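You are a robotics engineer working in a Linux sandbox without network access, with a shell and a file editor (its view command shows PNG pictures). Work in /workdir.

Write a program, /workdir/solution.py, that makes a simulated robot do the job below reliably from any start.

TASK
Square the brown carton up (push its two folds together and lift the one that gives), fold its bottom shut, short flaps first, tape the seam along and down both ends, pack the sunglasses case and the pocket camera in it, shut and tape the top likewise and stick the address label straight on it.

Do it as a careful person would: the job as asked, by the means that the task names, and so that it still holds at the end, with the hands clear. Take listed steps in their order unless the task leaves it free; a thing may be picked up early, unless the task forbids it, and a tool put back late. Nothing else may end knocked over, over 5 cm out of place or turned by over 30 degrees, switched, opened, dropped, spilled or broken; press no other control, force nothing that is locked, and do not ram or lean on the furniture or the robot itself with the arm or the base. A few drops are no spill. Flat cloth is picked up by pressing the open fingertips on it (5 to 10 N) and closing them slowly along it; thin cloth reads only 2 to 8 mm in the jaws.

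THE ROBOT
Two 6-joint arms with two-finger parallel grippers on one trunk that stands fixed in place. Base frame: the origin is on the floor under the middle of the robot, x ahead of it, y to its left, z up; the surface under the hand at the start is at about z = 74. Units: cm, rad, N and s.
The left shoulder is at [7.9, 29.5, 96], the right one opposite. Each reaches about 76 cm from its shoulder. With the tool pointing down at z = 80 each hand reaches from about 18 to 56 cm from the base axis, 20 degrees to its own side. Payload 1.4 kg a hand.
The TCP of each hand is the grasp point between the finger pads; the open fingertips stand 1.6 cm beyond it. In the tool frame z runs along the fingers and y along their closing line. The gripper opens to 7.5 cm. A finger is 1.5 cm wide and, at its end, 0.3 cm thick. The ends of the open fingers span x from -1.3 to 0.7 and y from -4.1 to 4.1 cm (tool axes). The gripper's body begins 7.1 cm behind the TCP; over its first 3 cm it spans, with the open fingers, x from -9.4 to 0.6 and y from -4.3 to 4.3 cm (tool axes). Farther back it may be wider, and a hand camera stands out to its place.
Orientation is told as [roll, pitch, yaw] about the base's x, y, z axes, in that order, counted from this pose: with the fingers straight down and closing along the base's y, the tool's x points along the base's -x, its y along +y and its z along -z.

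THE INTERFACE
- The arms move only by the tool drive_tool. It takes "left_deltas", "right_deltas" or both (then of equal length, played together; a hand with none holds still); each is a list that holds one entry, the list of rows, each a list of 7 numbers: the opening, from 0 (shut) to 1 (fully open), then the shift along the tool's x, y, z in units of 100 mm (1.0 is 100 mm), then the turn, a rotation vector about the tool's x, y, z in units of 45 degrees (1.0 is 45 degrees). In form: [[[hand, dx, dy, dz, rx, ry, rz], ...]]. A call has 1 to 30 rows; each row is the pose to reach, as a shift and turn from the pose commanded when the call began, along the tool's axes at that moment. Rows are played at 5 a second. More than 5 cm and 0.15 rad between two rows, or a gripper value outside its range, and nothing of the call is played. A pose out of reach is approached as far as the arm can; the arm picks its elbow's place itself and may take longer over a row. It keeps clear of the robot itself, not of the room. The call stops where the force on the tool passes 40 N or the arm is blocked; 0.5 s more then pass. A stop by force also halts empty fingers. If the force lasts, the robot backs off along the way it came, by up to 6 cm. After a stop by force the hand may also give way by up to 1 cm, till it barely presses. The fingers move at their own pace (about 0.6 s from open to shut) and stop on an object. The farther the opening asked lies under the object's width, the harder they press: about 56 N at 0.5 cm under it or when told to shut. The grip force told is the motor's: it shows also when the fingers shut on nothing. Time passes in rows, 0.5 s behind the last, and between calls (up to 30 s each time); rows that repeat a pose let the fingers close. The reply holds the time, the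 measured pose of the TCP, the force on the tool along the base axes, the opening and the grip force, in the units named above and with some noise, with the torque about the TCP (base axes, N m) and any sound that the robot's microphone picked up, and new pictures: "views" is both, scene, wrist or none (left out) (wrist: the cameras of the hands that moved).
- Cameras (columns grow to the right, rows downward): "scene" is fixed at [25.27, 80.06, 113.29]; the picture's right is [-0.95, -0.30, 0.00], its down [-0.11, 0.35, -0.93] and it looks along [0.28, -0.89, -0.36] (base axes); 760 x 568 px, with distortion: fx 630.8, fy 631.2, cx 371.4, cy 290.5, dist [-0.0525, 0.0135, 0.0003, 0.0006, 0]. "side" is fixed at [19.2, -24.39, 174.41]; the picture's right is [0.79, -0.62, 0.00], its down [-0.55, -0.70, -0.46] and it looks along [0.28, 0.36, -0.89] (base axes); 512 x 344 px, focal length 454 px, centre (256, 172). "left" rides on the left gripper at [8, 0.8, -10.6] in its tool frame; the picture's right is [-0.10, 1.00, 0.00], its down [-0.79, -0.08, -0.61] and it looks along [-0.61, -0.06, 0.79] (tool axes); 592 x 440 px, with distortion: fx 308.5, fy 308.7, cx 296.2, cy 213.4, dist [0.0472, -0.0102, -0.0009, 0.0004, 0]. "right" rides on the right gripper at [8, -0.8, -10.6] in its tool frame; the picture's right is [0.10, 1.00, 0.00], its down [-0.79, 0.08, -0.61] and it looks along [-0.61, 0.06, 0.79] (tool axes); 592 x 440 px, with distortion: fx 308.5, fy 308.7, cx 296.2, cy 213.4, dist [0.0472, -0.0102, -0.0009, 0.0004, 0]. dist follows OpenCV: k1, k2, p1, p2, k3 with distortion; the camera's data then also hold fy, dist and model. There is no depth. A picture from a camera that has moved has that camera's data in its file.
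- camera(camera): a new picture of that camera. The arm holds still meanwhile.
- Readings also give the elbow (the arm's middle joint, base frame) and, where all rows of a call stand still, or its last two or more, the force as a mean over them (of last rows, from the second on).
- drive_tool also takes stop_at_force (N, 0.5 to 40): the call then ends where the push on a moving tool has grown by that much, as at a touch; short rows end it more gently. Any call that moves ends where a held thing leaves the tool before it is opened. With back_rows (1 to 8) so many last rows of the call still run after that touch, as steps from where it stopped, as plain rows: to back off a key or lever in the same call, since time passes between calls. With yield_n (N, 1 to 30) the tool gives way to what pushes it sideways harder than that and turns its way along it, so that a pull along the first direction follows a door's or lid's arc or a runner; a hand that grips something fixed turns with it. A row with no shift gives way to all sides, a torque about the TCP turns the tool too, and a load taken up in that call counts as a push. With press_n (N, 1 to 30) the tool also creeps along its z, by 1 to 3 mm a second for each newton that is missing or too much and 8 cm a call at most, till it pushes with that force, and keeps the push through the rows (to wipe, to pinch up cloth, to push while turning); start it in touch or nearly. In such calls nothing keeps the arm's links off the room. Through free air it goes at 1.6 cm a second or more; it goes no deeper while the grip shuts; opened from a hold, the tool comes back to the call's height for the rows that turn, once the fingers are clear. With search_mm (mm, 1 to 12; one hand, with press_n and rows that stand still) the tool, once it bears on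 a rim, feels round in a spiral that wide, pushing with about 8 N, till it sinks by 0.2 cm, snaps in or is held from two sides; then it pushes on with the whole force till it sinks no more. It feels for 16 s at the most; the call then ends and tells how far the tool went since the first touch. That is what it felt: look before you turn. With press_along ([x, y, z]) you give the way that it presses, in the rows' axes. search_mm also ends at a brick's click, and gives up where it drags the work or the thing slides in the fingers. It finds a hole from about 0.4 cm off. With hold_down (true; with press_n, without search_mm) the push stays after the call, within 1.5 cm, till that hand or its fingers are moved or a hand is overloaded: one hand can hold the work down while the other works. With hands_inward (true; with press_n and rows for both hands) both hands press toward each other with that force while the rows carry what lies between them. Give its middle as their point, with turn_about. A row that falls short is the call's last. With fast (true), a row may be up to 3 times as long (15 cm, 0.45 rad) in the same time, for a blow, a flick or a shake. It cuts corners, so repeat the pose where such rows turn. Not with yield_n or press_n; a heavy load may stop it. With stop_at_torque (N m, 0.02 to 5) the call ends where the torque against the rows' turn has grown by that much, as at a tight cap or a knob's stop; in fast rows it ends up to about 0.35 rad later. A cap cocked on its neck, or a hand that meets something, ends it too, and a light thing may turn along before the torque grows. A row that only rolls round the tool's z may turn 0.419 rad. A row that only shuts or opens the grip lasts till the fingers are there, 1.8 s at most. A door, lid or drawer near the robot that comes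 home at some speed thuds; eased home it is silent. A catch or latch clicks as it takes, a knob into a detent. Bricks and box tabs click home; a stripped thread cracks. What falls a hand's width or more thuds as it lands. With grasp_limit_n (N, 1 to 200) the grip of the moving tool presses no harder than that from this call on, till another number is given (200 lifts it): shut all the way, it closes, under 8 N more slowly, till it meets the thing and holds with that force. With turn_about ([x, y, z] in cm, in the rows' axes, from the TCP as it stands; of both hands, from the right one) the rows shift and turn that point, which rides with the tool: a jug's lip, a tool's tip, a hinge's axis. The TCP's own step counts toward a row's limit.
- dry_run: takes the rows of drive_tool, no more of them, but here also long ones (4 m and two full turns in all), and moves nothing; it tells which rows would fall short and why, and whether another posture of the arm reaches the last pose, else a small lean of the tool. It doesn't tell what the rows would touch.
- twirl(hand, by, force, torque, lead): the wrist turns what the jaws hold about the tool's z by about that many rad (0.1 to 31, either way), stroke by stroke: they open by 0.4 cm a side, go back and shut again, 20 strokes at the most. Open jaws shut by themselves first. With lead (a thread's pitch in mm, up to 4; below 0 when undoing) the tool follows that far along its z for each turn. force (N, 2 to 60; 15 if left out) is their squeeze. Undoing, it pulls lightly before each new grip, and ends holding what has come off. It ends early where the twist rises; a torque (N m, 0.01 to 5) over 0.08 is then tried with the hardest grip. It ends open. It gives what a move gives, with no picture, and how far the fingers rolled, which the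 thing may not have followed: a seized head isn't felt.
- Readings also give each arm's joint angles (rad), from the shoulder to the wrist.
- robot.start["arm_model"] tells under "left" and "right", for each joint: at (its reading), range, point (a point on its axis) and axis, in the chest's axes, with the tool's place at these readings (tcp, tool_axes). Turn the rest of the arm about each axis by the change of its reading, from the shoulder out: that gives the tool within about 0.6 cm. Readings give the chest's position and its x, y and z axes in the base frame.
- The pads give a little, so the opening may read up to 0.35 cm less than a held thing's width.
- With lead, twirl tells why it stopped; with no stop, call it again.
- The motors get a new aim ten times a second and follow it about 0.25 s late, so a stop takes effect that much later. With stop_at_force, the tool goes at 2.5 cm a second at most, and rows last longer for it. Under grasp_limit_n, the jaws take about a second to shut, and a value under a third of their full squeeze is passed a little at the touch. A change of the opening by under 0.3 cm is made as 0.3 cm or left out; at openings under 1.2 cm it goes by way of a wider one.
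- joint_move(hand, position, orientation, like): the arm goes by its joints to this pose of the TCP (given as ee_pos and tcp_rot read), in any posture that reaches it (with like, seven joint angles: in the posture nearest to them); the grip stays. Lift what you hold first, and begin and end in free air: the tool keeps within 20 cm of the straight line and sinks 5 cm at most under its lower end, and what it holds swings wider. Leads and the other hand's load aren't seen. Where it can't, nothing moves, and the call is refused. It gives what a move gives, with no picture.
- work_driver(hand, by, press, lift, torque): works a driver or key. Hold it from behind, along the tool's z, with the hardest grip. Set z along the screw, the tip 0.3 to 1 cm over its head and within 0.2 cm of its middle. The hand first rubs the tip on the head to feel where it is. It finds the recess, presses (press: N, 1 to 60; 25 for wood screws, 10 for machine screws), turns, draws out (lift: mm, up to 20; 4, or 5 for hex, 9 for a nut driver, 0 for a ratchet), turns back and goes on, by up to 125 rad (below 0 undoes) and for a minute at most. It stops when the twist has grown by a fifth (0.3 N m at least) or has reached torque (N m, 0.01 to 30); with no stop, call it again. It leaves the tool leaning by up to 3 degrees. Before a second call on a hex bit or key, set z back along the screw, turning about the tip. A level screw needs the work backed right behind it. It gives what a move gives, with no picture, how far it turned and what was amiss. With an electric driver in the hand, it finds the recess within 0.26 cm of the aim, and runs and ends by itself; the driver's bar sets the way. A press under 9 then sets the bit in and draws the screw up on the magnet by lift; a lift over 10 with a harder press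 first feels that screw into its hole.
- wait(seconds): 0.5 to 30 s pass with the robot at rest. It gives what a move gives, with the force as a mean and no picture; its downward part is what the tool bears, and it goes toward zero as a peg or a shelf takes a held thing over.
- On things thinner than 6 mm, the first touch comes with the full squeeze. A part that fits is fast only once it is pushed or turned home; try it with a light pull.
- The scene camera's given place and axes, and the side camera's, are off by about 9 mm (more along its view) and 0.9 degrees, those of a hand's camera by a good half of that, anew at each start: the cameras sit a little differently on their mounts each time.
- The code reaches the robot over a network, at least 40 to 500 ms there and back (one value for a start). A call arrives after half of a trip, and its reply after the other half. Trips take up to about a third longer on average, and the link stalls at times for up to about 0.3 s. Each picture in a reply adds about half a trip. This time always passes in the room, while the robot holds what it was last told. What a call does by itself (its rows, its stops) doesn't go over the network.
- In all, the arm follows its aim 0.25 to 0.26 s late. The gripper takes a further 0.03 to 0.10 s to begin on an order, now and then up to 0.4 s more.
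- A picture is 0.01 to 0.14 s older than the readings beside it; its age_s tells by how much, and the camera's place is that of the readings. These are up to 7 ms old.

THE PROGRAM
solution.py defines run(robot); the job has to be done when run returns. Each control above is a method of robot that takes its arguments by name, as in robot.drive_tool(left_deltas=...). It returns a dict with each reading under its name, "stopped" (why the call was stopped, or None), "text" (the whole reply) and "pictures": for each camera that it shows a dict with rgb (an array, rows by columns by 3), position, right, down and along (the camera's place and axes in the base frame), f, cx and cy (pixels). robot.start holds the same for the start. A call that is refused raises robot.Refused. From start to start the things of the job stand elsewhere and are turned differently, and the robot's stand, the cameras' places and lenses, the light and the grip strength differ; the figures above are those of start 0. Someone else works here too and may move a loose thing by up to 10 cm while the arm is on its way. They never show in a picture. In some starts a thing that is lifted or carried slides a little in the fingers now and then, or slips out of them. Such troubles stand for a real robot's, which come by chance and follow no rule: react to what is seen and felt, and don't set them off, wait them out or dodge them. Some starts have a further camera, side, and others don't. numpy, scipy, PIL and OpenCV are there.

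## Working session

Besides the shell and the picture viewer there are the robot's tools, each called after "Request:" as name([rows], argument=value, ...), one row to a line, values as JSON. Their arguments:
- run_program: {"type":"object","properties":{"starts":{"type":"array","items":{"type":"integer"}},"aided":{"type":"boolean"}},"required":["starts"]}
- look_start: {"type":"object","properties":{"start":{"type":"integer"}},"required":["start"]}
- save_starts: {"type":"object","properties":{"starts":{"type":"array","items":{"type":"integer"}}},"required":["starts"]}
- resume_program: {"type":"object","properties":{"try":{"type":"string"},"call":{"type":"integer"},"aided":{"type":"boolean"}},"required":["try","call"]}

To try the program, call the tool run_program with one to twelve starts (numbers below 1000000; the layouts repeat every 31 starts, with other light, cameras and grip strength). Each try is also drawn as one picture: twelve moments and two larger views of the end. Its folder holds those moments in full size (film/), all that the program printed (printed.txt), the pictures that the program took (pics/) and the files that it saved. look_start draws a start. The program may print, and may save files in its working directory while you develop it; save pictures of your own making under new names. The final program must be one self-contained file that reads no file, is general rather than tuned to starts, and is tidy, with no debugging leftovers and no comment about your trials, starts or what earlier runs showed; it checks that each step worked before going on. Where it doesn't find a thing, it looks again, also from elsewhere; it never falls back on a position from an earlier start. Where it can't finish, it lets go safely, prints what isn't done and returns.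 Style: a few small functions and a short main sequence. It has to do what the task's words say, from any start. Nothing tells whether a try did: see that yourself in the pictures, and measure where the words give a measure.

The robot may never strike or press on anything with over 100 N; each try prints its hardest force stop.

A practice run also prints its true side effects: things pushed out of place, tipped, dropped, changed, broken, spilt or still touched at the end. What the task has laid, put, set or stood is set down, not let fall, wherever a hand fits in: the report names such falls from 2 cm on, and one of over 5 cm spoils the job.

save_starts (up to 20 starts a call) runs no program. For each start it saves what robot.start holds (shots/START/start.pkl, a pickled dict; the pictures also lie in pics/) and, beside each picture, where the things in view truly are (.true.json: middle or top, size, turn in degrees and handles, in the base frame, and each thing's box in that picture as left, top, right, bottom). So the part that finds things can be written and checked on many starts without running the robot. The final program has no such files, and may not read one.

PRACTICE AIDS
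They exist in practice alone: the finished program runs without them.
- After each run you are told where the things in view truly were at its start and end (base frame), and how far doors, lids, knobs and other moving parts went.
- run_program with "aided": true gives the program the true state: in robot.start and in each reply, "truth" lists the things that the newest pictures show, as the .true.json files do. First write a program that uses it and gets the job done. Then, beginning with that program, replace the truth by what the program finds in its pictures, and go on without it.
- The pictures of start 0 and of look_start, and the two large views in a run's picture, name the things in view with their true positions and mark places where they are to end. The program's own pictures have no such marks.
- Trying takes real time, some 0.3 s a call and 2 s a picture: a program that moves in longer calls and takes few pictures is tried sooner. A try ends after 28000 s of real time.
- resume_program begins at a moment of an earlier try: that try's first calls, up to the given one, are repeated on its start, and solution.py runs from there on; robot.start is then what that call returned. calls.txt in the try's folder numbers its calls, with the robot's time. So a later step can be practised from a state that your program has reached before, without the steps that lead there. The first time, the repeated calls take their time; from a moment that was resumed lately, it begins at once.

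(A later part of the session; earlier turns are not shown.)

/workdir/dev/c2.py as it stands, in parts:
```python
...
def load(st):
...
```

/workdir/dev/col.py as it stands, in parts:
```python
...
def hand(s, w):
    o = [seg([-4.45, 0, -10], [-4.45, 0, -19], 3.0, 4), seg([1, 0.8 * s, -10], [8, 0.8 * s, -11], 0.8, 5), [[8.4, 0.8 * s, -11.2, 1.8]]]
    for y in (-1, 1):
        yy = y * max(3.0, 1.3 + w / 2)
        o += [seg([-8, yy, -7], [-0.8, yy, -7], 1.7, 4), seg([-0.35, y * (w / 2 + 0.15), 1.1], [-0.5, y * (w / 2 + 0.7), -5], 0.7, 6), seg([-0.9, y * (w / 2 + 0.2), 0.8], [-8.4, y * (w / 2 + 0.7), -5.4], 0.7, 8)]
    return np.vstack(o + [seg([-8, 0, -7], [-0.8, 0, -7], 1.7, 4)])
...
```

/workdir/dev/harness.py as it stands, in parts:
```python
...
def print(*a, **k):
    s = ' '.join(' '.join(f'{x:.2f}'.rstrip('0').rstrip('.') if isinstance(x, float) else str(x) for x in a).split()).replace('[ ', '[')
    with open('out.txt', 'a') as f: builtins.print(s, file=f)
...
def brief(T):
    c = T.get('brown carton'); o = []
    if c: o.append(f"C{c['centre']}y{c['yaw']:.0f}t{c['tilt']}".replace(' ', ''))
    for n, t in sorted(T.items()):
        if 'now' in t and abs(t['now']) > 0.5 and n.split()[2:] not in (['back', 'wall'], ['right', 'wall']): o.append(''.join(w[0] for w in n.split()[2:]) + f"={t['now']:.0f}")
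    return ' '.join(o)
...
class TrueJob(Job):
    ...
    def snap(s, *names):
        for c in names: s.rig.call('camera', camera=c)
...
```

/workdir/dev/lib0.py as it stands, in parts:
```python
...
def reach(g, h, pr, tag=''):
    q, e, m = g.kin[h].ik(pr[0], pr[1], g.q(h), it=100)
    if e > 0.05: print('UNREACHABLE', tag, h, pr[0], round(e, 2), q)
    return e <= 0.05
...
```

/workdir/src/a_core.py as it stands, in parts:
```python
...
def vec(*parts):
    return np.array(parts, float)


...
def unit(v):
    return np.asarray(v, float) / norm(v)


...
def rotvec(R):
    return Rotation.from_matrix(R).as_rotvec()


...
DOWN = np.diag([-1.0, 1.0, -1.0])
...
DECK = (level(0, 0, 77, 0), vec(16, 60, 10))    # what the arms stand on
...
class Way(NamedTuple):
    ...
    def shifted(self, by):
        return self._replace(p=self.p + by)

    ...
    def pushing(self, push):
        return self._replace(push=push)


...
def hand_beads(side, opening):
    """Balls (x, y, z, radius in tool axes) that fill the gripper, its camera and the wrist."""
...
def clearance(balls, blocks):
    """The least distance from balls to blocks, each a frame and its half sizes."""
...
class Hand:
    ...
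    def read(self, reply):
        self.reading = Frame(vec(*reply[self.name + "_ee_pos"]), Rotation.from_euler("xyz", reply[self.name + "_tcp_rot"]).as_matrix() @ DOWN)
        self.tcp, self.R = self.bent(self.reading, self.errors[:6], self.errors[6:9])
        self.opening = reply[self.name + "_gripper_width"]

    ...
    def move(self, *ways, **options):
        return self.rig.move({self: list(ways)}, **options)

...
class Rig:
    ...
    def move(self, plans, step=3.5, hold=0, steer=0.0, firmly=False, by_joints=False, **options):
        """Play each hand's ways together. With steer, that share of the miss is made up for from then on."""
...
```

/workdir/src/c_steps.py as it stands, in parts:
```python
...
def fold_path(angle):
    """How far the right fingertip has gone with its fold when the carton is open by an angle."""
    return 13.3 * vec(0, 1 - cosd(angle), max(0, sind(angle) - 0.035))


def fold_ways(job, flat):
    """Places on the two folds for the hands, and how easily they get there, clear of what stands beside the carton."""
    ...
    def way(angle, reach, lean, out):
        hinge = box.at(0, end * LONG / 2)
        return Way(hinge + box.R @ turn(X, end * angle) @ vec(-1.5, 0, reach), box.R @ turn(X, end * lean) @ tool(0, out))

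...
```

```bash
cd /workdir; dev/o 170 070_start59 '' | awk '/at flap/{exit} {print}' | grep -E "STOP|push 10|room|TROUBLE|meet" | cut -c1-170; for d in runs/070*; do echo $d $(grep -c "push 0 9" $d/out.txt) $(grep -c STOP $d/out.txt) $(grep "push 10 14" $d/out.txt | tail -1 | cut -c1-150); done; grep -h calibrated runs/070_start56/out.txt | cut -c1-400
```

```text
[70] room -1.39 0.21 [-10. 0. 0.] 0 C[44.3,16.4,74.2]y-90t0 lw=2
[84] meet L[34.3 27.7 74.3]e[0.3 -0.1 0.1] R[32.2 -10.1 74.4]e[0.1 -0.1 0.1] C[34.4,16.1,74.2]y-93t0 lw=2
[85] meet L[34.3 27.4 74.3]e[0.2 -0.9 0. ] R[32.2 -9.7 74.3]e[0.3 0.6 0.1] C[34.4,16.1,74.2]y-93t0 lw=2
[92] room -0.05 0.04 [2. 1. 0.] 0 C[33.5,16.0,74.2]y-91t0 lw=2
[95] meet L[32.7 27.6 74.3]e[0.4 -0.1 0. ] R[32. -10.7 75.4]e[0.5 0.3 -0.9] C[33.5,16.0,74.2]y-91t0 lw=2
[96] meet L[32.7 27.3 74.3]e[0.4 -1. 0.1] R[31.7 -9.1 74.4]e[0.8 -0.1 0.1] C[33.6,16.2,74.2]y-92t0 lw=2
[98] push 10 14 11.45 L[30.4 22.1 75.3]e[2.3 5.2 -1. ] R[33.4 -2.3 79.7]e[-1.7 -6.6 -3.5] C[33.0,13.3,74.2]y-87t0 lw=2
[104] room -1.68 0.15 [0. 3. 0.] 0 C[33.0,13.3,74.2]y-87t0 lw=2
[118] meet L[31.8 27.8 74.3]e[0.3 -0.1 0. ] R[34.3 -10.1 74.4]e[0.3 0. 0.1] C[33.4,16.2,74.2]y-86t0 lw=2
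[119] meet L[31.8 27.6 74.3]e[0.3 -1. 0. ] R[33.9 -8.2 74.4]e[0.6 -0.7 0.1] C[33.4,17.0,74.2]y-87t0 lw=2
[121] push 10 14 10.97 L[30.8 22.8 75.5]e[1. 4.8 -1.2] R[34.1 -1.6 79.1]e[-0.1 -6.4 -2.8] C[32.9,14.2,74.2]y-85t0 lw=2
[127] room -0.83 0.21 [2. 2. 0.] 0 C[32.9,14.2,74.2]y-85t0 lw=2
[141] meet L[33.3 28. 74.3]e[0.5 -0.1 0.1] R[36.7 -9.8 74.5]e[0.2 -0. -0. ] C[35.4,16.4,74.2]y-86t0 lw=2
[142] meet L[33.4 26.2 74.3]e[0.6 0.6 0. ] R[36.3 -9.1 74.3]e[0.6 0.4 0.2] C[35.4,16.0,74.2]y-85t0 lw=2
[144] push 10 14 0.7 L[33.3 26. 74.4]e[0. 0.2 -0.1] R[36.1 -8.6 75.9]e[0.2 -0.3 0.3] C[35.3,16.1,74.2]y-86t0 lw=7
[145] push 10 29 1.7 L[33.3 25.7 74.4]e[0.1 0.6 -0.1] R[36.2 -7.9 76.3]e[0.1 -1. -0.1] C[35.3,16.2,74.2]y-86t0 lw=8
runs/070_start31 1 0 [87] push 10 14 0.92 L[44.5 34.5 74.4]e[0.1 0.3 -0. ] R[43.5 0.2 75.2]e[0.4 -0.4 0.9] C[44.8,24.4,74.4]y-91t1 lw=2
runs/070_start35 1 0 [87] push 10 14 0.92 L[42.3 38.7 74.7]e[0.1 0.3 -0. ] R[43.4 4.3 74.9]e[0.3 -0.4 1.1] C[43.8,28.9,74.3]y-88t0 lw=2
runs/070_start36 2 0 [110] push 10 14 0.78 L[42.3 28.5 74.3]e[-0. 0.3 -0.1] R[44. -5.9 75.7]e[0.1 -0.3 0.6] C[43.3,18.6,74.5]y-87t2 lw=2
runs/070_start39 1 0 [87] push 10 14 0.88 L[49. 36.7 74.6]e[0.2 0.2 -0. ] R[42.2 2.8 75.4]e[0.4 -0.5 0.8] C[46.6,26.2,74.4]y-101t1 lw=2
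runs/070_start41 1 0 [90] push 10 14 0.95 L[42.4 34.2 74.6]e[0.1 0.3 -0. ] R[42.3 -0.1 75.4]e[0.3 -0.5 0.7] C[43.6,24.7,74.4]y-90t1 lw=2
runs/070_start45 1 0 [87] push 10 14 0.93 L[37.1 26. 74.4]e[0.1 0.3 -0. ] R[35.7 -8.5 75.7]e[0.1 -0.4 0.6] C[38.0,15.9,74.5]y-92t1 lw=2
runs/070_start49 1 1 [87] push 10 14 1.24 L[53. 25.4 74.7]e[-0. 0.6 -0.1] R[53.7 -9.3 75.6]e[0.1 -0.4 0.6] C[53.2,15.0,74.5]y-88t2 lw=2
runs/070_start50 2 2 [112] push 10 14 1.01 L[31.3 28.3 74.5]e[0.1 0.1 -0.1] R[32.8 -6.5 76.1]e[0.4 -0.8 0.2] C[32.2,17.9,74.6]y-87t2 lw=2
runs/070_start53 1 8 [160] push 10 14 0.75 L[37. 23. 74.4]e[0.2 0.2 -0. ] R[29.5 -11.1 76.2]e[0.1 -0.4 0.1] C[35.3,12.9,74.6]y-103t2 lw=3
runs/070_start54 2 0 [111] push 10 14 0.8 L[44. 30.7 74.3]e[0.1 0.3 -0.1] R[46.3 -3.7 75.2]e[0.3 -0.3 0.9] C[51.2,27.0,74.2]y-80t0 lw=3
runs/070_start56 6 1 [204] push 10 14 0.72 L[32.9 20.9 74.2]e[-0. 0.3 -0. ] R[32.5 -13.7 76.1]e[0.4 -0.3 0.2] C[34.4,11.0,74.6]y-90t2 lw=2
runs/070_start59 4 0 [144] push 10 14 0.7 L[33.3 26. 74.4]e[0. 0.2 -0.1] R[36.1 -8.6 75.9]e[0.2 -0.3 0.3] C[35.3,16.1,74.2]y-86t0 lw=7
[59] calibrated [69. 86. 67. 95. 93. 72. 66. 80. 61. 89. 63. 70. 68. 88. 63. 99. 100. 99.] [1. 0.1 0.2 2.6 -1.8 0.2 0.3 -0.1 -0.2 -0.1 0.1 0.5 -0. -0.2 -0.1] [-0.7 0.3 0.1 1.2 0.1 2.8 -0.3 0.1 0.2 0.8 -0.4 0.2 0. 0.3 0. ] L[27.5 35.7 106.8]e[-0.2 0. -0. ] R[37.6 -18.9 96.7]e[-0. 0.1 0.1] C[42.3,9.9,74.2]y-91t0 lw=2
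```

```bash
cd /workdir && cat > dev/y1.py <<'E'
def experiment(job):
    rig, left, right = job.rig, job.rig.left, job.rig.right
    ways = fold_ways(job, job.carton)[0]
    low, fold = [way._replace(p=hand.p) for hand, way in ways.items()]
    def push(angle, newtons):
        top = fold.shifted(job.carton.R @ fold_path(angle))
        line = newtons * unit(top.p - low.p)
        rig.move({left: low.pushing(line * (1, 1, 0) - 4 * Z), right: top.pushing(-line)}, step=0.7, hold=1)
        T = rig.T
        print(angle, newtons, (right.p - fold.p) * 10, np.degrees(rotvec(right.R @ fold.R.T)), (left.p - low.p) * 10, np.degrees(rotvec(left.R @ low.R.T)), T['brown carton right wall']['foot_top_z'], brief(T))
    print(rig.T['brown carton right wall'])
    for a, n in [(0, 5), (0, 9), (3, 9.5), (4, 10), (5, 11), (6, 11.5), (7, 12), (8, 13), (10, 14)]:
        push(a, n)
        if a in (0, 4): job.snap('right')
E
dev/mk y1.py 070_start56 87; for s in 36 50 54 59; do dev/o 150 070_start$s 'push (0 9|10 14|52)|STOP'; done
```

```text
# 070_start36
[86] push 0 9 0.49 L[47.4 28.8 74.4]e[0.1 0.2 -0. ] R[42.7 -5.8 74.6]e[-0.2 -0.3 -0.1] C[46.4,18.7,74.2]y-98t0 lw=2
[87] push 10 14 11.54 L[45.2 24.8 74.5]e[2.2 4.1 -0.2] R[44.2 1.7 80.3]e[-1.6 -7.6 -4. ] C[43.1,14.5,74.3]y-88t1 lw=2
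[109] push 0 9 0.49 L[42.3 28.6 74.3]e[-0. 0.2 -0. ] R[44.2 -6.2 74.6]e[-0. -0.3 -0.2] C[43.4,18.5,74.3]y-87t0 lw=2
[110] push 10 14 0.78 L[42.3 28.5 74.3]e[-0. 0.3 -0.1] R[44. -5.9 75.7]e[0.1 -0.3 0.6] C[43.3,18.6,74.5]y-87t2 lw=2
[115] push 52 7 3.46 L[42.2 28.7 74.3]e[-0. 0.1 0. ] R[44.1 -1.2 85.2]e[-0.3 -0.2 -0.7] C[43.4,18.4,74.3]y-86t1 lw=53
# 070_start50
[74] STOP None ["right hand out of reach, approached as far as the arm can: row 12 (row 12: the arm would meet the robot's body; short by 0.5 cm and 0
[76] STOP None ["right hand out of reach, approached as far as the arm can: row 1 (row 1: the arm would meet the robot's body; short by 2.1 cm and 0.0
[88] push 0 9 0.37 L[31.8 26.4 74.5]e[0. 0.1 0. ] R[32.1 -8.7 74.5]e[-0.1 -0.3 -0.1] C[32.7,15.9,74.2]y-90t0 lw=2
[89] push 10 14 10.64 L[29.9 21.8 75.5]e[1.9 4.7 -1. ] R[33. -2.5 79.6]e[-1. -6.3 -3.3] C[32.2,12.5,74.2]y-88t0 lw=2
[111] push 0 9 0.74 L[31.3 28.4 74.5]e[0.1 -0. -0.1] R[33.2 -6.6 74.7]e[0.1 -0.8 -0.2] C[32.5,17.9,74.2]y-87t0 lw=2
[112] push 10 14 1.01 L[31.3 28.3 74.5]e[0.1 0.1 -0.1] R[32.8 -6.5 76.1]e[0.4 -0.8 0.2] C[32.2,17.9,74.6]y-87t2 lw=2
[117] push 52 7 3.85 L[31.4 28.5 74.4]e[0. -0.1 -0. ] R[33.7 -1.6 85. ]e[-0.6 -0.7 -0.5] C[32.3,17.7,74.3]y-87t1 lw=52
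# 070_start54
[86] push 0 9 0.47 L[44.6 35.2 74.3]e[0.1 0.2 -0. ] R[44.9 0.4 74.5]e[-0. -0.3 -0.1] C[51.2,27.0,74.2]y-80t0 lw=2
[87] push 10 14 0.87 L[44.6 35.1 74.3]e[0.2 0.3 -0. ] R[44.7 0.7 75.4]e[0.2 -0.4 0.8] C[51.2,27.0,74.2]y-80t0 lw=3
[110] push 0 9 0.47 L[44. 30.8 74.3]e[-0. 0.2 -0. ] R[46.6 -3.9 74.4]e[0. -0.3 -0.1] C[51.2,27.0,74.2]y-80t0 lw=2
[111] push 10 14 0.8 L[44. 30.7 74.3]e[0.1 0.3 -0.1] R[46.3 -3.7 75.2]e[0.3 -0.3 0.9] C[51.2,27.0,74.2]y-80t0 lw=3
[116] push 52 7 3.9 L[44. 30.9 74.3]e[-0. 0.1 0. ] R[46.5 1.7 85.5]e[-0.3 -0.8 -1.2] C[51.2,27.0,74.2]y-80t0 lw=56
# 070_start59
[86] push 0 9 3.33 L[34.1 26.8 74.4]e[0.2 0.5 -0. ] R[33. -6.9 75.4]e[-0.8 -2.8 -1.1] C[34.4,16.6,74.3]y-93t0 lw=2
[97] push 0 9 1.3 L[32.6 27.3 74.3]e[0.1 0. -0. ] R[32.3 -7.8 74.8]e[-0.5 -1.3 -0.4] C[33.6,17.2,74.2]y-91t0 lw=2
[98] push 10 14 11.45 L[30.4 22.1 75.3]e[2.3 5.2 -1. ] R[33.4 -2.3 79.7]e[-1.7 -6.6 -3.5] C[33.0,13.3,74.2]y-87t0 lw=2
[120] push 0 9 0.7 L[31.7 27.6 74.4]e[0.1 -0. -0. ] R[33.9 -7.5 74.6]e[0. -0.7 -0.2] C[33.3,17.5,74.2]y-87t0 lw=2
[121] push 10 14 10.97 L[30.8 22.8 75.5]e[1. 4.8 -1.2] R[34.1 -1.6 79.1]e[-0.1 -6.4 -2.8] C[32.9,14.2,74.2]y-85t0 lw=2
[143] push 0 9 0.38 L[33.3 26.1 74.4]e[0. 0.1 -0.1] R[36.3 -8.8 74.5]e[-0. -0.2 -0.2] C[35.4,16.0,74.2]y-85t0 lw=2
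[144] push 10 14 0.7 L[33.3 26. 74.4]e[0. 0.2 -0.1] R[36.1 -8.6 75.9]e[0.2 -0.3 0.3] C[35.3,16.1,74.2]y-86t0 lw=7
[149] push 52 7 3.65 L[33.3 26.2 74.3]e[0. 0. 0.] R[36.5 -3.5 85.2]e[-0.6 -0.5 -0.9] C[35.6,15.9,74.3]y-84t1 lw=53
```

Request:
resume_program(try="070_start56", call=87, aided=true)

```text
start 56: the program ran to its end; ended at 129 s after 1 calls; force stops 0; side effects: parcel is still touched; parcel right is still touched; parcel back is still touched; picture: runs/071_start56/film.png
truly, at the start (base frame, cm): brown carton middle [42.3, 9.9, 74.2], turned -91.0 degrees; sunglasses case middle [52.4, -28.2, 77.1], turned 91.0 degrees; brown carton inside top [37.8, 10.0, 81.3], turned -91.0 degrees; pocket camera middle [60.7, -28.0, 76.9], turned 91.0 degrees; address label middle [40.6, -28.5, 82.7], turned 91.0 degrees; brown carton front bottom flap middle [33.7, 10.1, 74.2], turned to 0.0 degrees (shut 90.0, open 0.0); brown carton left bottom flap middle [34.1, 13.1, 74.8], turned to 0.0 degrees (shut 90.0, open 0.0); brown carton back bottom flap middle [33.4, -3.9, 75.1], turned to 0.0 degrees (shut 90.0, open 0.0); brown carton right bottom flap middle [33.7, -6.9, 74.4], turned to -0.0 degrees (shut 90.0, open 0.0); brown carton left wall middle [42.4, 12.9, 74.8], turned to 2.0 degrees (shut 90.0, open 0.0); brown carton back wall middle [42.0, -4.1, 75.1], turned to 178.0 degrees (shut 90.0, open 0.0); brown carton right wall middle [41.9, -7.1, 74.4], turned to 2.0 degrees (shut 90.0, open 0.0); label feeder middle [38.0, -28.6, 78.9], turned 91.0 degrees; brown carton left top flap middle [50.6, 12.7, 74.8], turned to 0.0 degrees (shut 90.0, open 0.0); brown carton front top flap middle [50.9, 9.7, 74.2], turned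 to 0.0 degrees (shut 90.0, open 0.0); brown carton back top flap middle [50.6, -4.3, 75.1], turned to 0.0 degrees (shut 90.0, open 0.0)
truly, at the end (base frame, cm): brown carton middle [32.8, 11.5, 74.3], turned -91.0 degrees; sunglasses case middle [52.4, -28.2, 77.1], turned 91.0 degrees; brown carton inside top [28.4, 11.5, 81.5], turned -91.0 degrees; pocket camera middle [60.7, -28.0, 76.9], turned 91.0 degrees; address label middle [40.6, -28.5, 82.7], turned 91.0 degrees; brown carton left wall middle [32.9, 14.6, 75.0], turned to 2.0 degrees (shut 90.0, open 0.0); brown carton right wall middle [32.6, -5.5, 74.3], turned to 2.0 degrees (shut 90.0, open 0.0); brown carton left bottom flap middle [24.6, 14.6, 75.0], turned to 0.0 degrees (shut 90.0, open 0.0); brown carton right bottom flap middle [24.4, -5.4, 74.3], turned to 0.0 degrees (shut 90.0, open 0.0); brown carton back wall middle [32.7, -2.5, 75.0], turned to 178.0 degrees (shut 90.0, open 0.0); brown carton left top flap middle [41.1, 14.5, 75.0], turned to 0.0 degrees (shut 90.0, open 0.0); brown carton right top flap middle [40.9, -5.6, 74.3], turned to 0.0 degrees (shut 90.0, open 0.0); brown carton back bottom flap middle [24.0, -2.3, 75.0], turned to 0.0 degrees (shut 90.0, open 0.0); brown carton front bottom flap middle [24.2, 11.7, 74.3], turned to 0.0 degrees (shut 90.0, open 0.0); brown carton front top flap middle [41.5, 11.4, 74.3], turned to 0.0 degrees (shut 90.0, open 0.0); tape gun board middle [43.9, 31.7, 74.6], turned -98.0 degrees
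truly, parts that move: brown carton front bottom flap turns from 90 (shut) to 0 (open) degrees: 0 at the start, 0 to 0 on the way, 0 at the end; brown carton left bottom flap turns from 90 (shut) to 0 (open) degrees: 0 at the start, 0 to 0 on the way, 0 at the end; brown carton back bottom flap turns from 90 (shut) to 0 (open) degrees: 0 at the start, 0 to 0 on the way, 0 at the end; brown carton right bottom flap turns from 90 (shut) to 0 (open) degrees: -0 at the start, -0 to -0 on the way, 0 at the end; brown carton left wall turns from 90 (shut) to 0 (open) degrees: 2 at the start, 2 to 2 on the way, 2 at the end; brown carton back wall turns from 90 (shut) to 0 (open) degrees: 178 at the start, 178 to 178 on the way, 178 at the end; brown carton right wall turns from 90 (shut) to 0 (open) degrees: 2 at the start, 2 to 2 on the way, 2 at the end; brown carton left top flap turns from 90 (shut) to 0 (open) degrees: 0 at the start, 0 to 0 on the way, 0 at the end
```

```bash
cd /workdir && cat runs/071*/out.txt | cut -c1-500; sed -i "s/T\['brown carton right wall'\]\['foot_top_z'\]/T['brown carton right wall']['centre'][2]/; /^    print(rig.T/d" dev/y1.py; dev/mk y1.py 070_start56 87
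```

```text
{'name': 'brown carton right wall', 'centre': [32.6, -5.5, 74.3], 'moves': 'turns', 'axis': [-1.0, 0.01, 0.0], 'pivot': [32.7, 1.5, 74.3], 'now': 2.0, 'shut_open': [90.0, 0.0]}
| KeyError: 'foot_top_z' | ~~~~~~~~~~~~~~~~~~~~~~~~~~~~^^^^^^^^^^^^^^ | print(angle, newtons, (right.p - fold.p) * 10, np.degrees(rotvec(right.R @ fold.R.T)), (left.p - low.p) * 10, np.degrees(rotvec(left.R @ low.R.T)), T['brown carton right wall']['foot_top_z'], brief(T)) | File "solution.py", line 1921, in push | ~~~~^^^^^^ | push(a, n)
```

Request:
resume_program(try="070_start56", call=87, aided=true)

```text
start 56: the program ran to its end; ended at 138 s after 12 calls; force stops 0; side effects: none; picture: runs/072_start56/film.png
truly, at the start (base frame, cm): brown carton middle [42.3, 9.9, 74.2], turned -91.0 degrees; sunglasses case middle [52.4, -28.2, 77.1], turned 91.0 degrees; brown carton inside top [37.8, 10.0, 81.3], turned -91.0 degrees; pocket camera middle [60.7, -28.0, 76.9], turned 91.0 degrees; address label middle [40.6, -28.5, 82.7], turned 91.0 degrees; brown carton front bottom flap middle [33.7, 10.1, 74.2], turned to 0.0 degrees (shut 90.0, open 0.0); brown carton left bottom flap middle [34.1, 13.1, 74.8], turned to 0.0 degrees (shut 90.0, open 0.0); brown carton back bottom flap middle [33.4, -3.9, 75.1], turned to 0.0 degrees (shut 90.0, open 0.0); brown carton right bottom flap middle [33.7, -6.9, 74.4], turned to -0.0 degrees (shut 90.0, open 0.0); brown carton left wall middle [42.4, 12.9, 74.8], turned to 2.0 degrees (shut 90.0, open 0.0); brown carton back wall middle [42.0, -4.1, 75.1], turned to 178.0 degrees (shut 90.0, open 0.0); brown carton right wall middle [41.9, -7.1, 74.4], turned to 2.0 degrees (shut 90.0, open 0.0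); label feeder middle [38.0, -28.6, 78.9], turned 91.0 degrees; brown carton left top flap middle [50.6, 12.7, 74.8], turned to 0.0 degrees (shut 90.0, open 0.0); brown carton front top flap middle [50.9, 9.7, 74.2], turned to 0.0 degrees (shut 90.0, open 0.0); brown carton back top flap middle [50.6, -4.3, 75.1], turned to 0.0 degrees (shut 90.0, open 0.0)
truly, at the end (base frame, cm): brown carton middle [32.4, 9.2, 74.2], turned -90.0 degrees; sunglasses case middle [52.4, -28.2, 77.1], turned 91.0 degrees; brown carton inside top [28.0, 9.2, 81.3], turned -90.0 degrees; pocket camera middle [60.7, -28.0, 76.9], turned 91.0 degrees; address label middle [40.6, -28.5, 82.7], turned 91.0 degrees; brown carton back wall middle [32.4, -4.8, 75.1], turned to 178.0 degrees (shut 90.0, open 0.0); brown carton left wall middle [32.4, 12.2, 74.8], turned to 2.0 degrees (shut 90.0, open 0.0); brown carton left bottom flap middle [24.2, 12.2, 74.8], turned to 0.0 degrees (shut 90.0, open 0.0); brown carton back top flap middle [41.0, -4.9, 75.1], turned to 0.0 degrees (shut 90.0, open 0.0); brown carton back bottom flap middle [23.7, -4.8, 75.1], turned to 0.0 degrees (shut 90.0, open 0.0); brown carton left top flap middle [40.7, 12.1, 74.8], turned to 0.0 degrees (shut 90.0, open 0.0); brown carton front bottom flap middle [23.8, 9.2, 74.2], turned to 0.0 degrees (shut 90.0, open 0.0); brown carton front top flap middle [41.1, 9.1, 74.2], turned to 0.0 degrees (shut 90.0, open 0.0); tape gun board middle [43.9, 31.7, 74.6], turned -98.0 degrees; blue tape gun middle [43.2, 31.9, 78.1], turned -8.0 degrees; label feeder middle [38.0, -28.6, 78.9], turned 91.0 degrees
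truly, parts that move: brown carton front bottom flap turns from 90 (shut) to 0 (open) degrees: 0 at the start, 0 to 0 on the way, 0 at the end; brown carton left bottom flap turns from 90 (shut) to 0 (open) degrees: 0 at the start, 0 to 0 on the way, 0 at the end; brown carton back bottom flap turns from 90 (shut) to 0 (open) degrees: 0 at the start, 0 to 0 on the way, 0 at the end; brown carton right bottom flap turns from 90 (shut) to 0 (open) degrees: -0 at the start, -0 to -0 on the way, 0 at the end; brown carton left wall turns from 90 (shut) to 0 (open) degrees: 2 at the start, 2 to 2 on the way, 2 at the end; brown carton back wall turns from 90 (shut) to 0 (open) degrees: 178 at the start, 178 to 178 on the way, 178 at the end; brown carton right wall turns from 90 (shut) to 0 (open) degrees: 2 at the start, 2 to 2 on the way, 2 at the end; brown carton left top flap turns from 90 (shut) to 0 (open) degrees: 0 at the start, 0 to 0 on the way, 0 at the end
```

```bash
cd /workdir && cat runs/072*/out.txt | cut -c1-300; ls runs/072*/pics | tail -4
```

```text
0 5 [0.1 1.2 1. ] [0.5 -0.4 0.4] [-0.1 -0.6 -0.4] [-0.8 -0.2 -0.3] 74.3 C[32.8,11.5,74.3]y-91t1 lw=2
0 9 [0.3 2.5 1.3] [0.8 -0.6 0.4] [0.4 -1.6 -0.2] [-1. -0.4 -0.3] 74.3 C[32.8,11.6,74.3]y-91t1 lw=2
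3 9.5 [0.1 2.9 1.5] [0.8 -0.6 0.4] [0.4 -1.6 -0.2] [-0.9 -0.4 -0.3] 74.3 C[32.9,11.6,74.3]y-91t1 lw=2
4 10 [-0.4 3.4 3.2] [0.9 -0.7 0.5] [0.4 -1.7 -0.1] [-0.9 -0.4 -0.1] 74.3 C[32.8,11.6,74.3]y-91t1 lw=2
5 11 [7.1 40.2 24.2] [9.6 -2.1 3.4] [-6.9 -31.1 8.4] [-7.3 1. -2. ] 74.4 C[32.4,9.2,74.2]y-90t0 lw=2
6 11.5 [11.3 48.1 31.1] [11.6 -3. 3.1] [-10.1 -37.6 9.7] [-9.8 1.7 -2.2] 74.4 C[32.4,9.2,74.2]y-90t0 lw=2
7 12 [11.8 50.6 35.1] [12.1 -3.2 3.3] [-10.2 -39.3 10.1] [-10. 1.8 -2.1] 74.4 C[32.4,9.2,74.2]y-90t0 lw=2
8 13 [13.2 54.8 39.6] [12.8 -3.7 3.7] [-11.4 -42.8 11.6] [-11.2 2. -2.2] 74.4 C[32.4,9.2,74.2]y-90t0 lw=2
10 14 [12.9 59.8 46.2] [13.9 -3.7 4.3] [-11.4 -47. 12.8] [-11.9 2. -2.3] 74.4 C[32.4,9.2,74.2]y-90t0 lw=2
112_right.json
112_right.png
116_right.json
116_right.png
```

```bash
cd /workdir && python3 -c "
import cv2,numpy as np
ims=[cv2.imread(f'runs/072_start56/pics/{n}_right.png') for n in (112,116)]
a=cv2.resize(ims[0][130:290,200:400],None,fx=3,fy=3,interpolation=cv2.INTER_CUBIC); b=cv2.resize(ims[1][130:290,200:400],None,fx=3,fy=3,interpolation=cv2.INTER_CUBIC)
cv2.imwrite('tmp/m.png',np.hstack([a,b]))"
```

```text
(no output)
```

View /workdir/tmp/m.png

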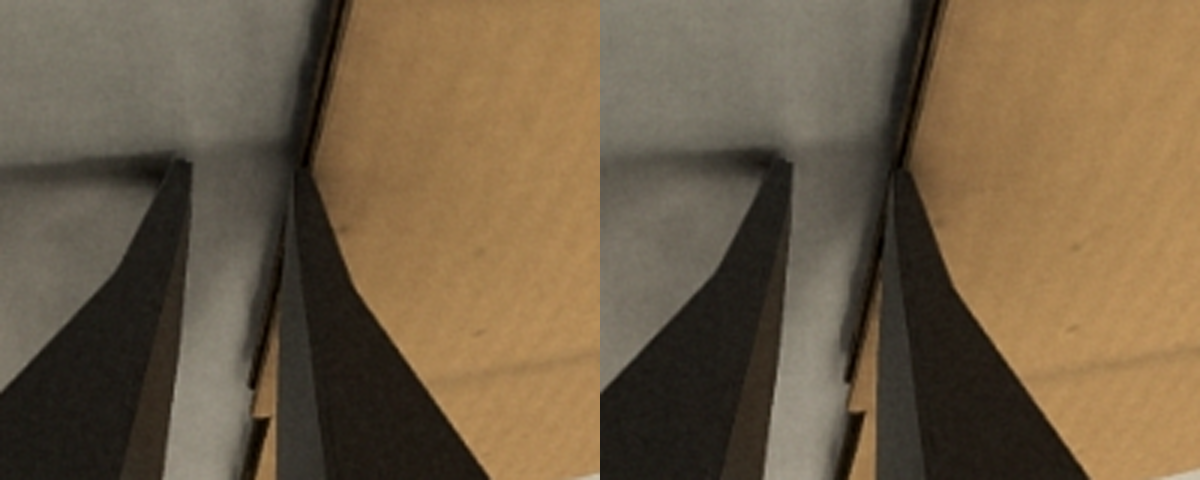

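```bash
cd /workdir && cat > dev/body.py <<'E'
import sys,glob,pickle,re
src=''.join(open(f).read() for f in sorted(glob.glob('/workdir/src/*.py')))
exec(src); np.set_printoptions(precision=1,suppress=True,linewidth=200)
def stream(d,name):
    f=open(d+'/'+name,'rb')
    while True:
        try: yield pickle.load(f)
        except EOFError: return
for d in sorted(glob.glob('/workdir/runs/*')):
  try:
    for n,r in stream(d,'replies.pkl'):
        for m in re.finditer(r"(left|right) hand out of reach[^\n]*?row \d+: ([^;]*); short by ([\d.]+) cm and ([\d.]+)",r['text']):
            if 'body' not in m[2]: continue
            nm=m[1]; side=1 if nm=='left' else -1
            p=vec(*r[nm+'_ee_pos']); R=Rotation.from_euler('xyz',r[nm+'_tcp_rot']).as_matrix()@DOWN
            b=hand_beads(side,r[nm+'_gripper_width']); B=np.column_stack([b[:,:3]@R.T+p,b[:,3]])
            c=[clearance(B[i:i+1],[DECK]) for i in range(len(B))]; i=np.argmin(c)
            print(d[-11:],n,nm,p,m[3],'clear %.1f'%c[i],b[i],B[i,:3])
  except Exception as e: pass
E
python3 dev/body.py | tail -22; grep STOP runs/070_start49/out.txt | cut -c1-200
```

```text
051_start15 360 right [29.5 -4.8 85.9] 0.9 clear 2.9 [  8.4  -0.8 -11.2   1.8] [ 20.3 -14.9  89. ]
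059_start26 36 left [21.9 21.8 97.2] 0.9 clear 10.0 [ 0.  -4.   1.3  0.2] [20.9 18.  95.9]
059_start26 38 left [21.9 21.8 97.2] 2.5 clear 10.0 [ 0.  -4.   1.3  0.2] [20.9 18.  95.9]
059_start26 40 left [21.9 21.8 97.2] 2.8 clear 10.0 [ 0.  -4.   1.3  0.2] [20.9 18.  95.9]
/059_start3 56 left [22.7 21.3 96.7] 2.7 clear 10.0 [ 0.  -3.9  1.3  0.2] [21.7 17.5 95.5]
/059_start3 58 left [22.7 21.3 96.7] 2.6 clear 10.0 [ 0.  -3.9  1.3  0.2] [21.7 17.5 95.5]
060_start22 19 left [21.9 19.4 92.1] 1.7 clear 5.1 [ 0.  -4.   1.3  0.2] [19.5 16.2 90.9]
070_start50 74 right [32.4 -4.5 77.3] 0.5 clear 3.1 [  8.4  -0.8 -11.2   1.8] [20.9 -7.2 84.7]
070_start50 76 right [31.4 -4.7 77. ] 2.1 clear 2.3 [  8.4  -0.8 -11.2   1.8] [20.1 -7.4 84.8]
070_start53 73 right [28.5 -8.9 76.6] 0.4 clear 0.2 [  8.4  -0.8 -11.2   1.8] [18.  -9.9 85.9]
070_start53 83 right [28.4 -9.6 76.5] 0.7 clear 0.2 [  8.4  -0.8 -11.2   1.8] [ 18.  -10.8  85.8]
070_start53 94 right [ 28.5 -10.7  76.3] 0.4 clear 0.3 [  8.4  -0.8 -11.2   1.8] [ 18.1 -12.1  85.7]
070_start53 104 right [ 28.2 -11.   76.6] 0.3 clear -0.0 [  8.4  -0.8 -11.2   1.8] [ 17.8 -12.4  85.9]
070_start53 114 right [ 28.5 -11.8  76.4] 0.4 clear 0.3 [  8.4  -0.8 -11.2   1.8] [ 18.1 -13.5  85.7]
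070_start53 125 right [ 28.3 -12.8  76.1] 0.6 clear 0.3 [  8.4  -0.8 -11.2   1.8] [ 18.1 -14.8  85.6]
070_start53 135 right [ 28.4 -13.3  76.2] 0.5 clear 0.4 [  8.4  -0.8 -11.2   1.8] [ 18.2 -15.4  85.5]
070_start53 157 right [ 28.4 -13.6  76. ] 0.4 clear 0.5 [  8.4  -0.8 -11.2   1.8] [ 18.3 -15.6  85.4]
070_start56 76 right [31.5 -8.2 77.2] 1.3 clear 2.6 [  8.4  -0.8 -11.2   1.8] [ 20.4 -11.9  84.9]
[93] STOP None ["right hand out of reach, approached as far as the arm can: row 7 (row 7: the arm can't take that pose from this posture; short by 0.9 cm and 0.017 rad"]
```

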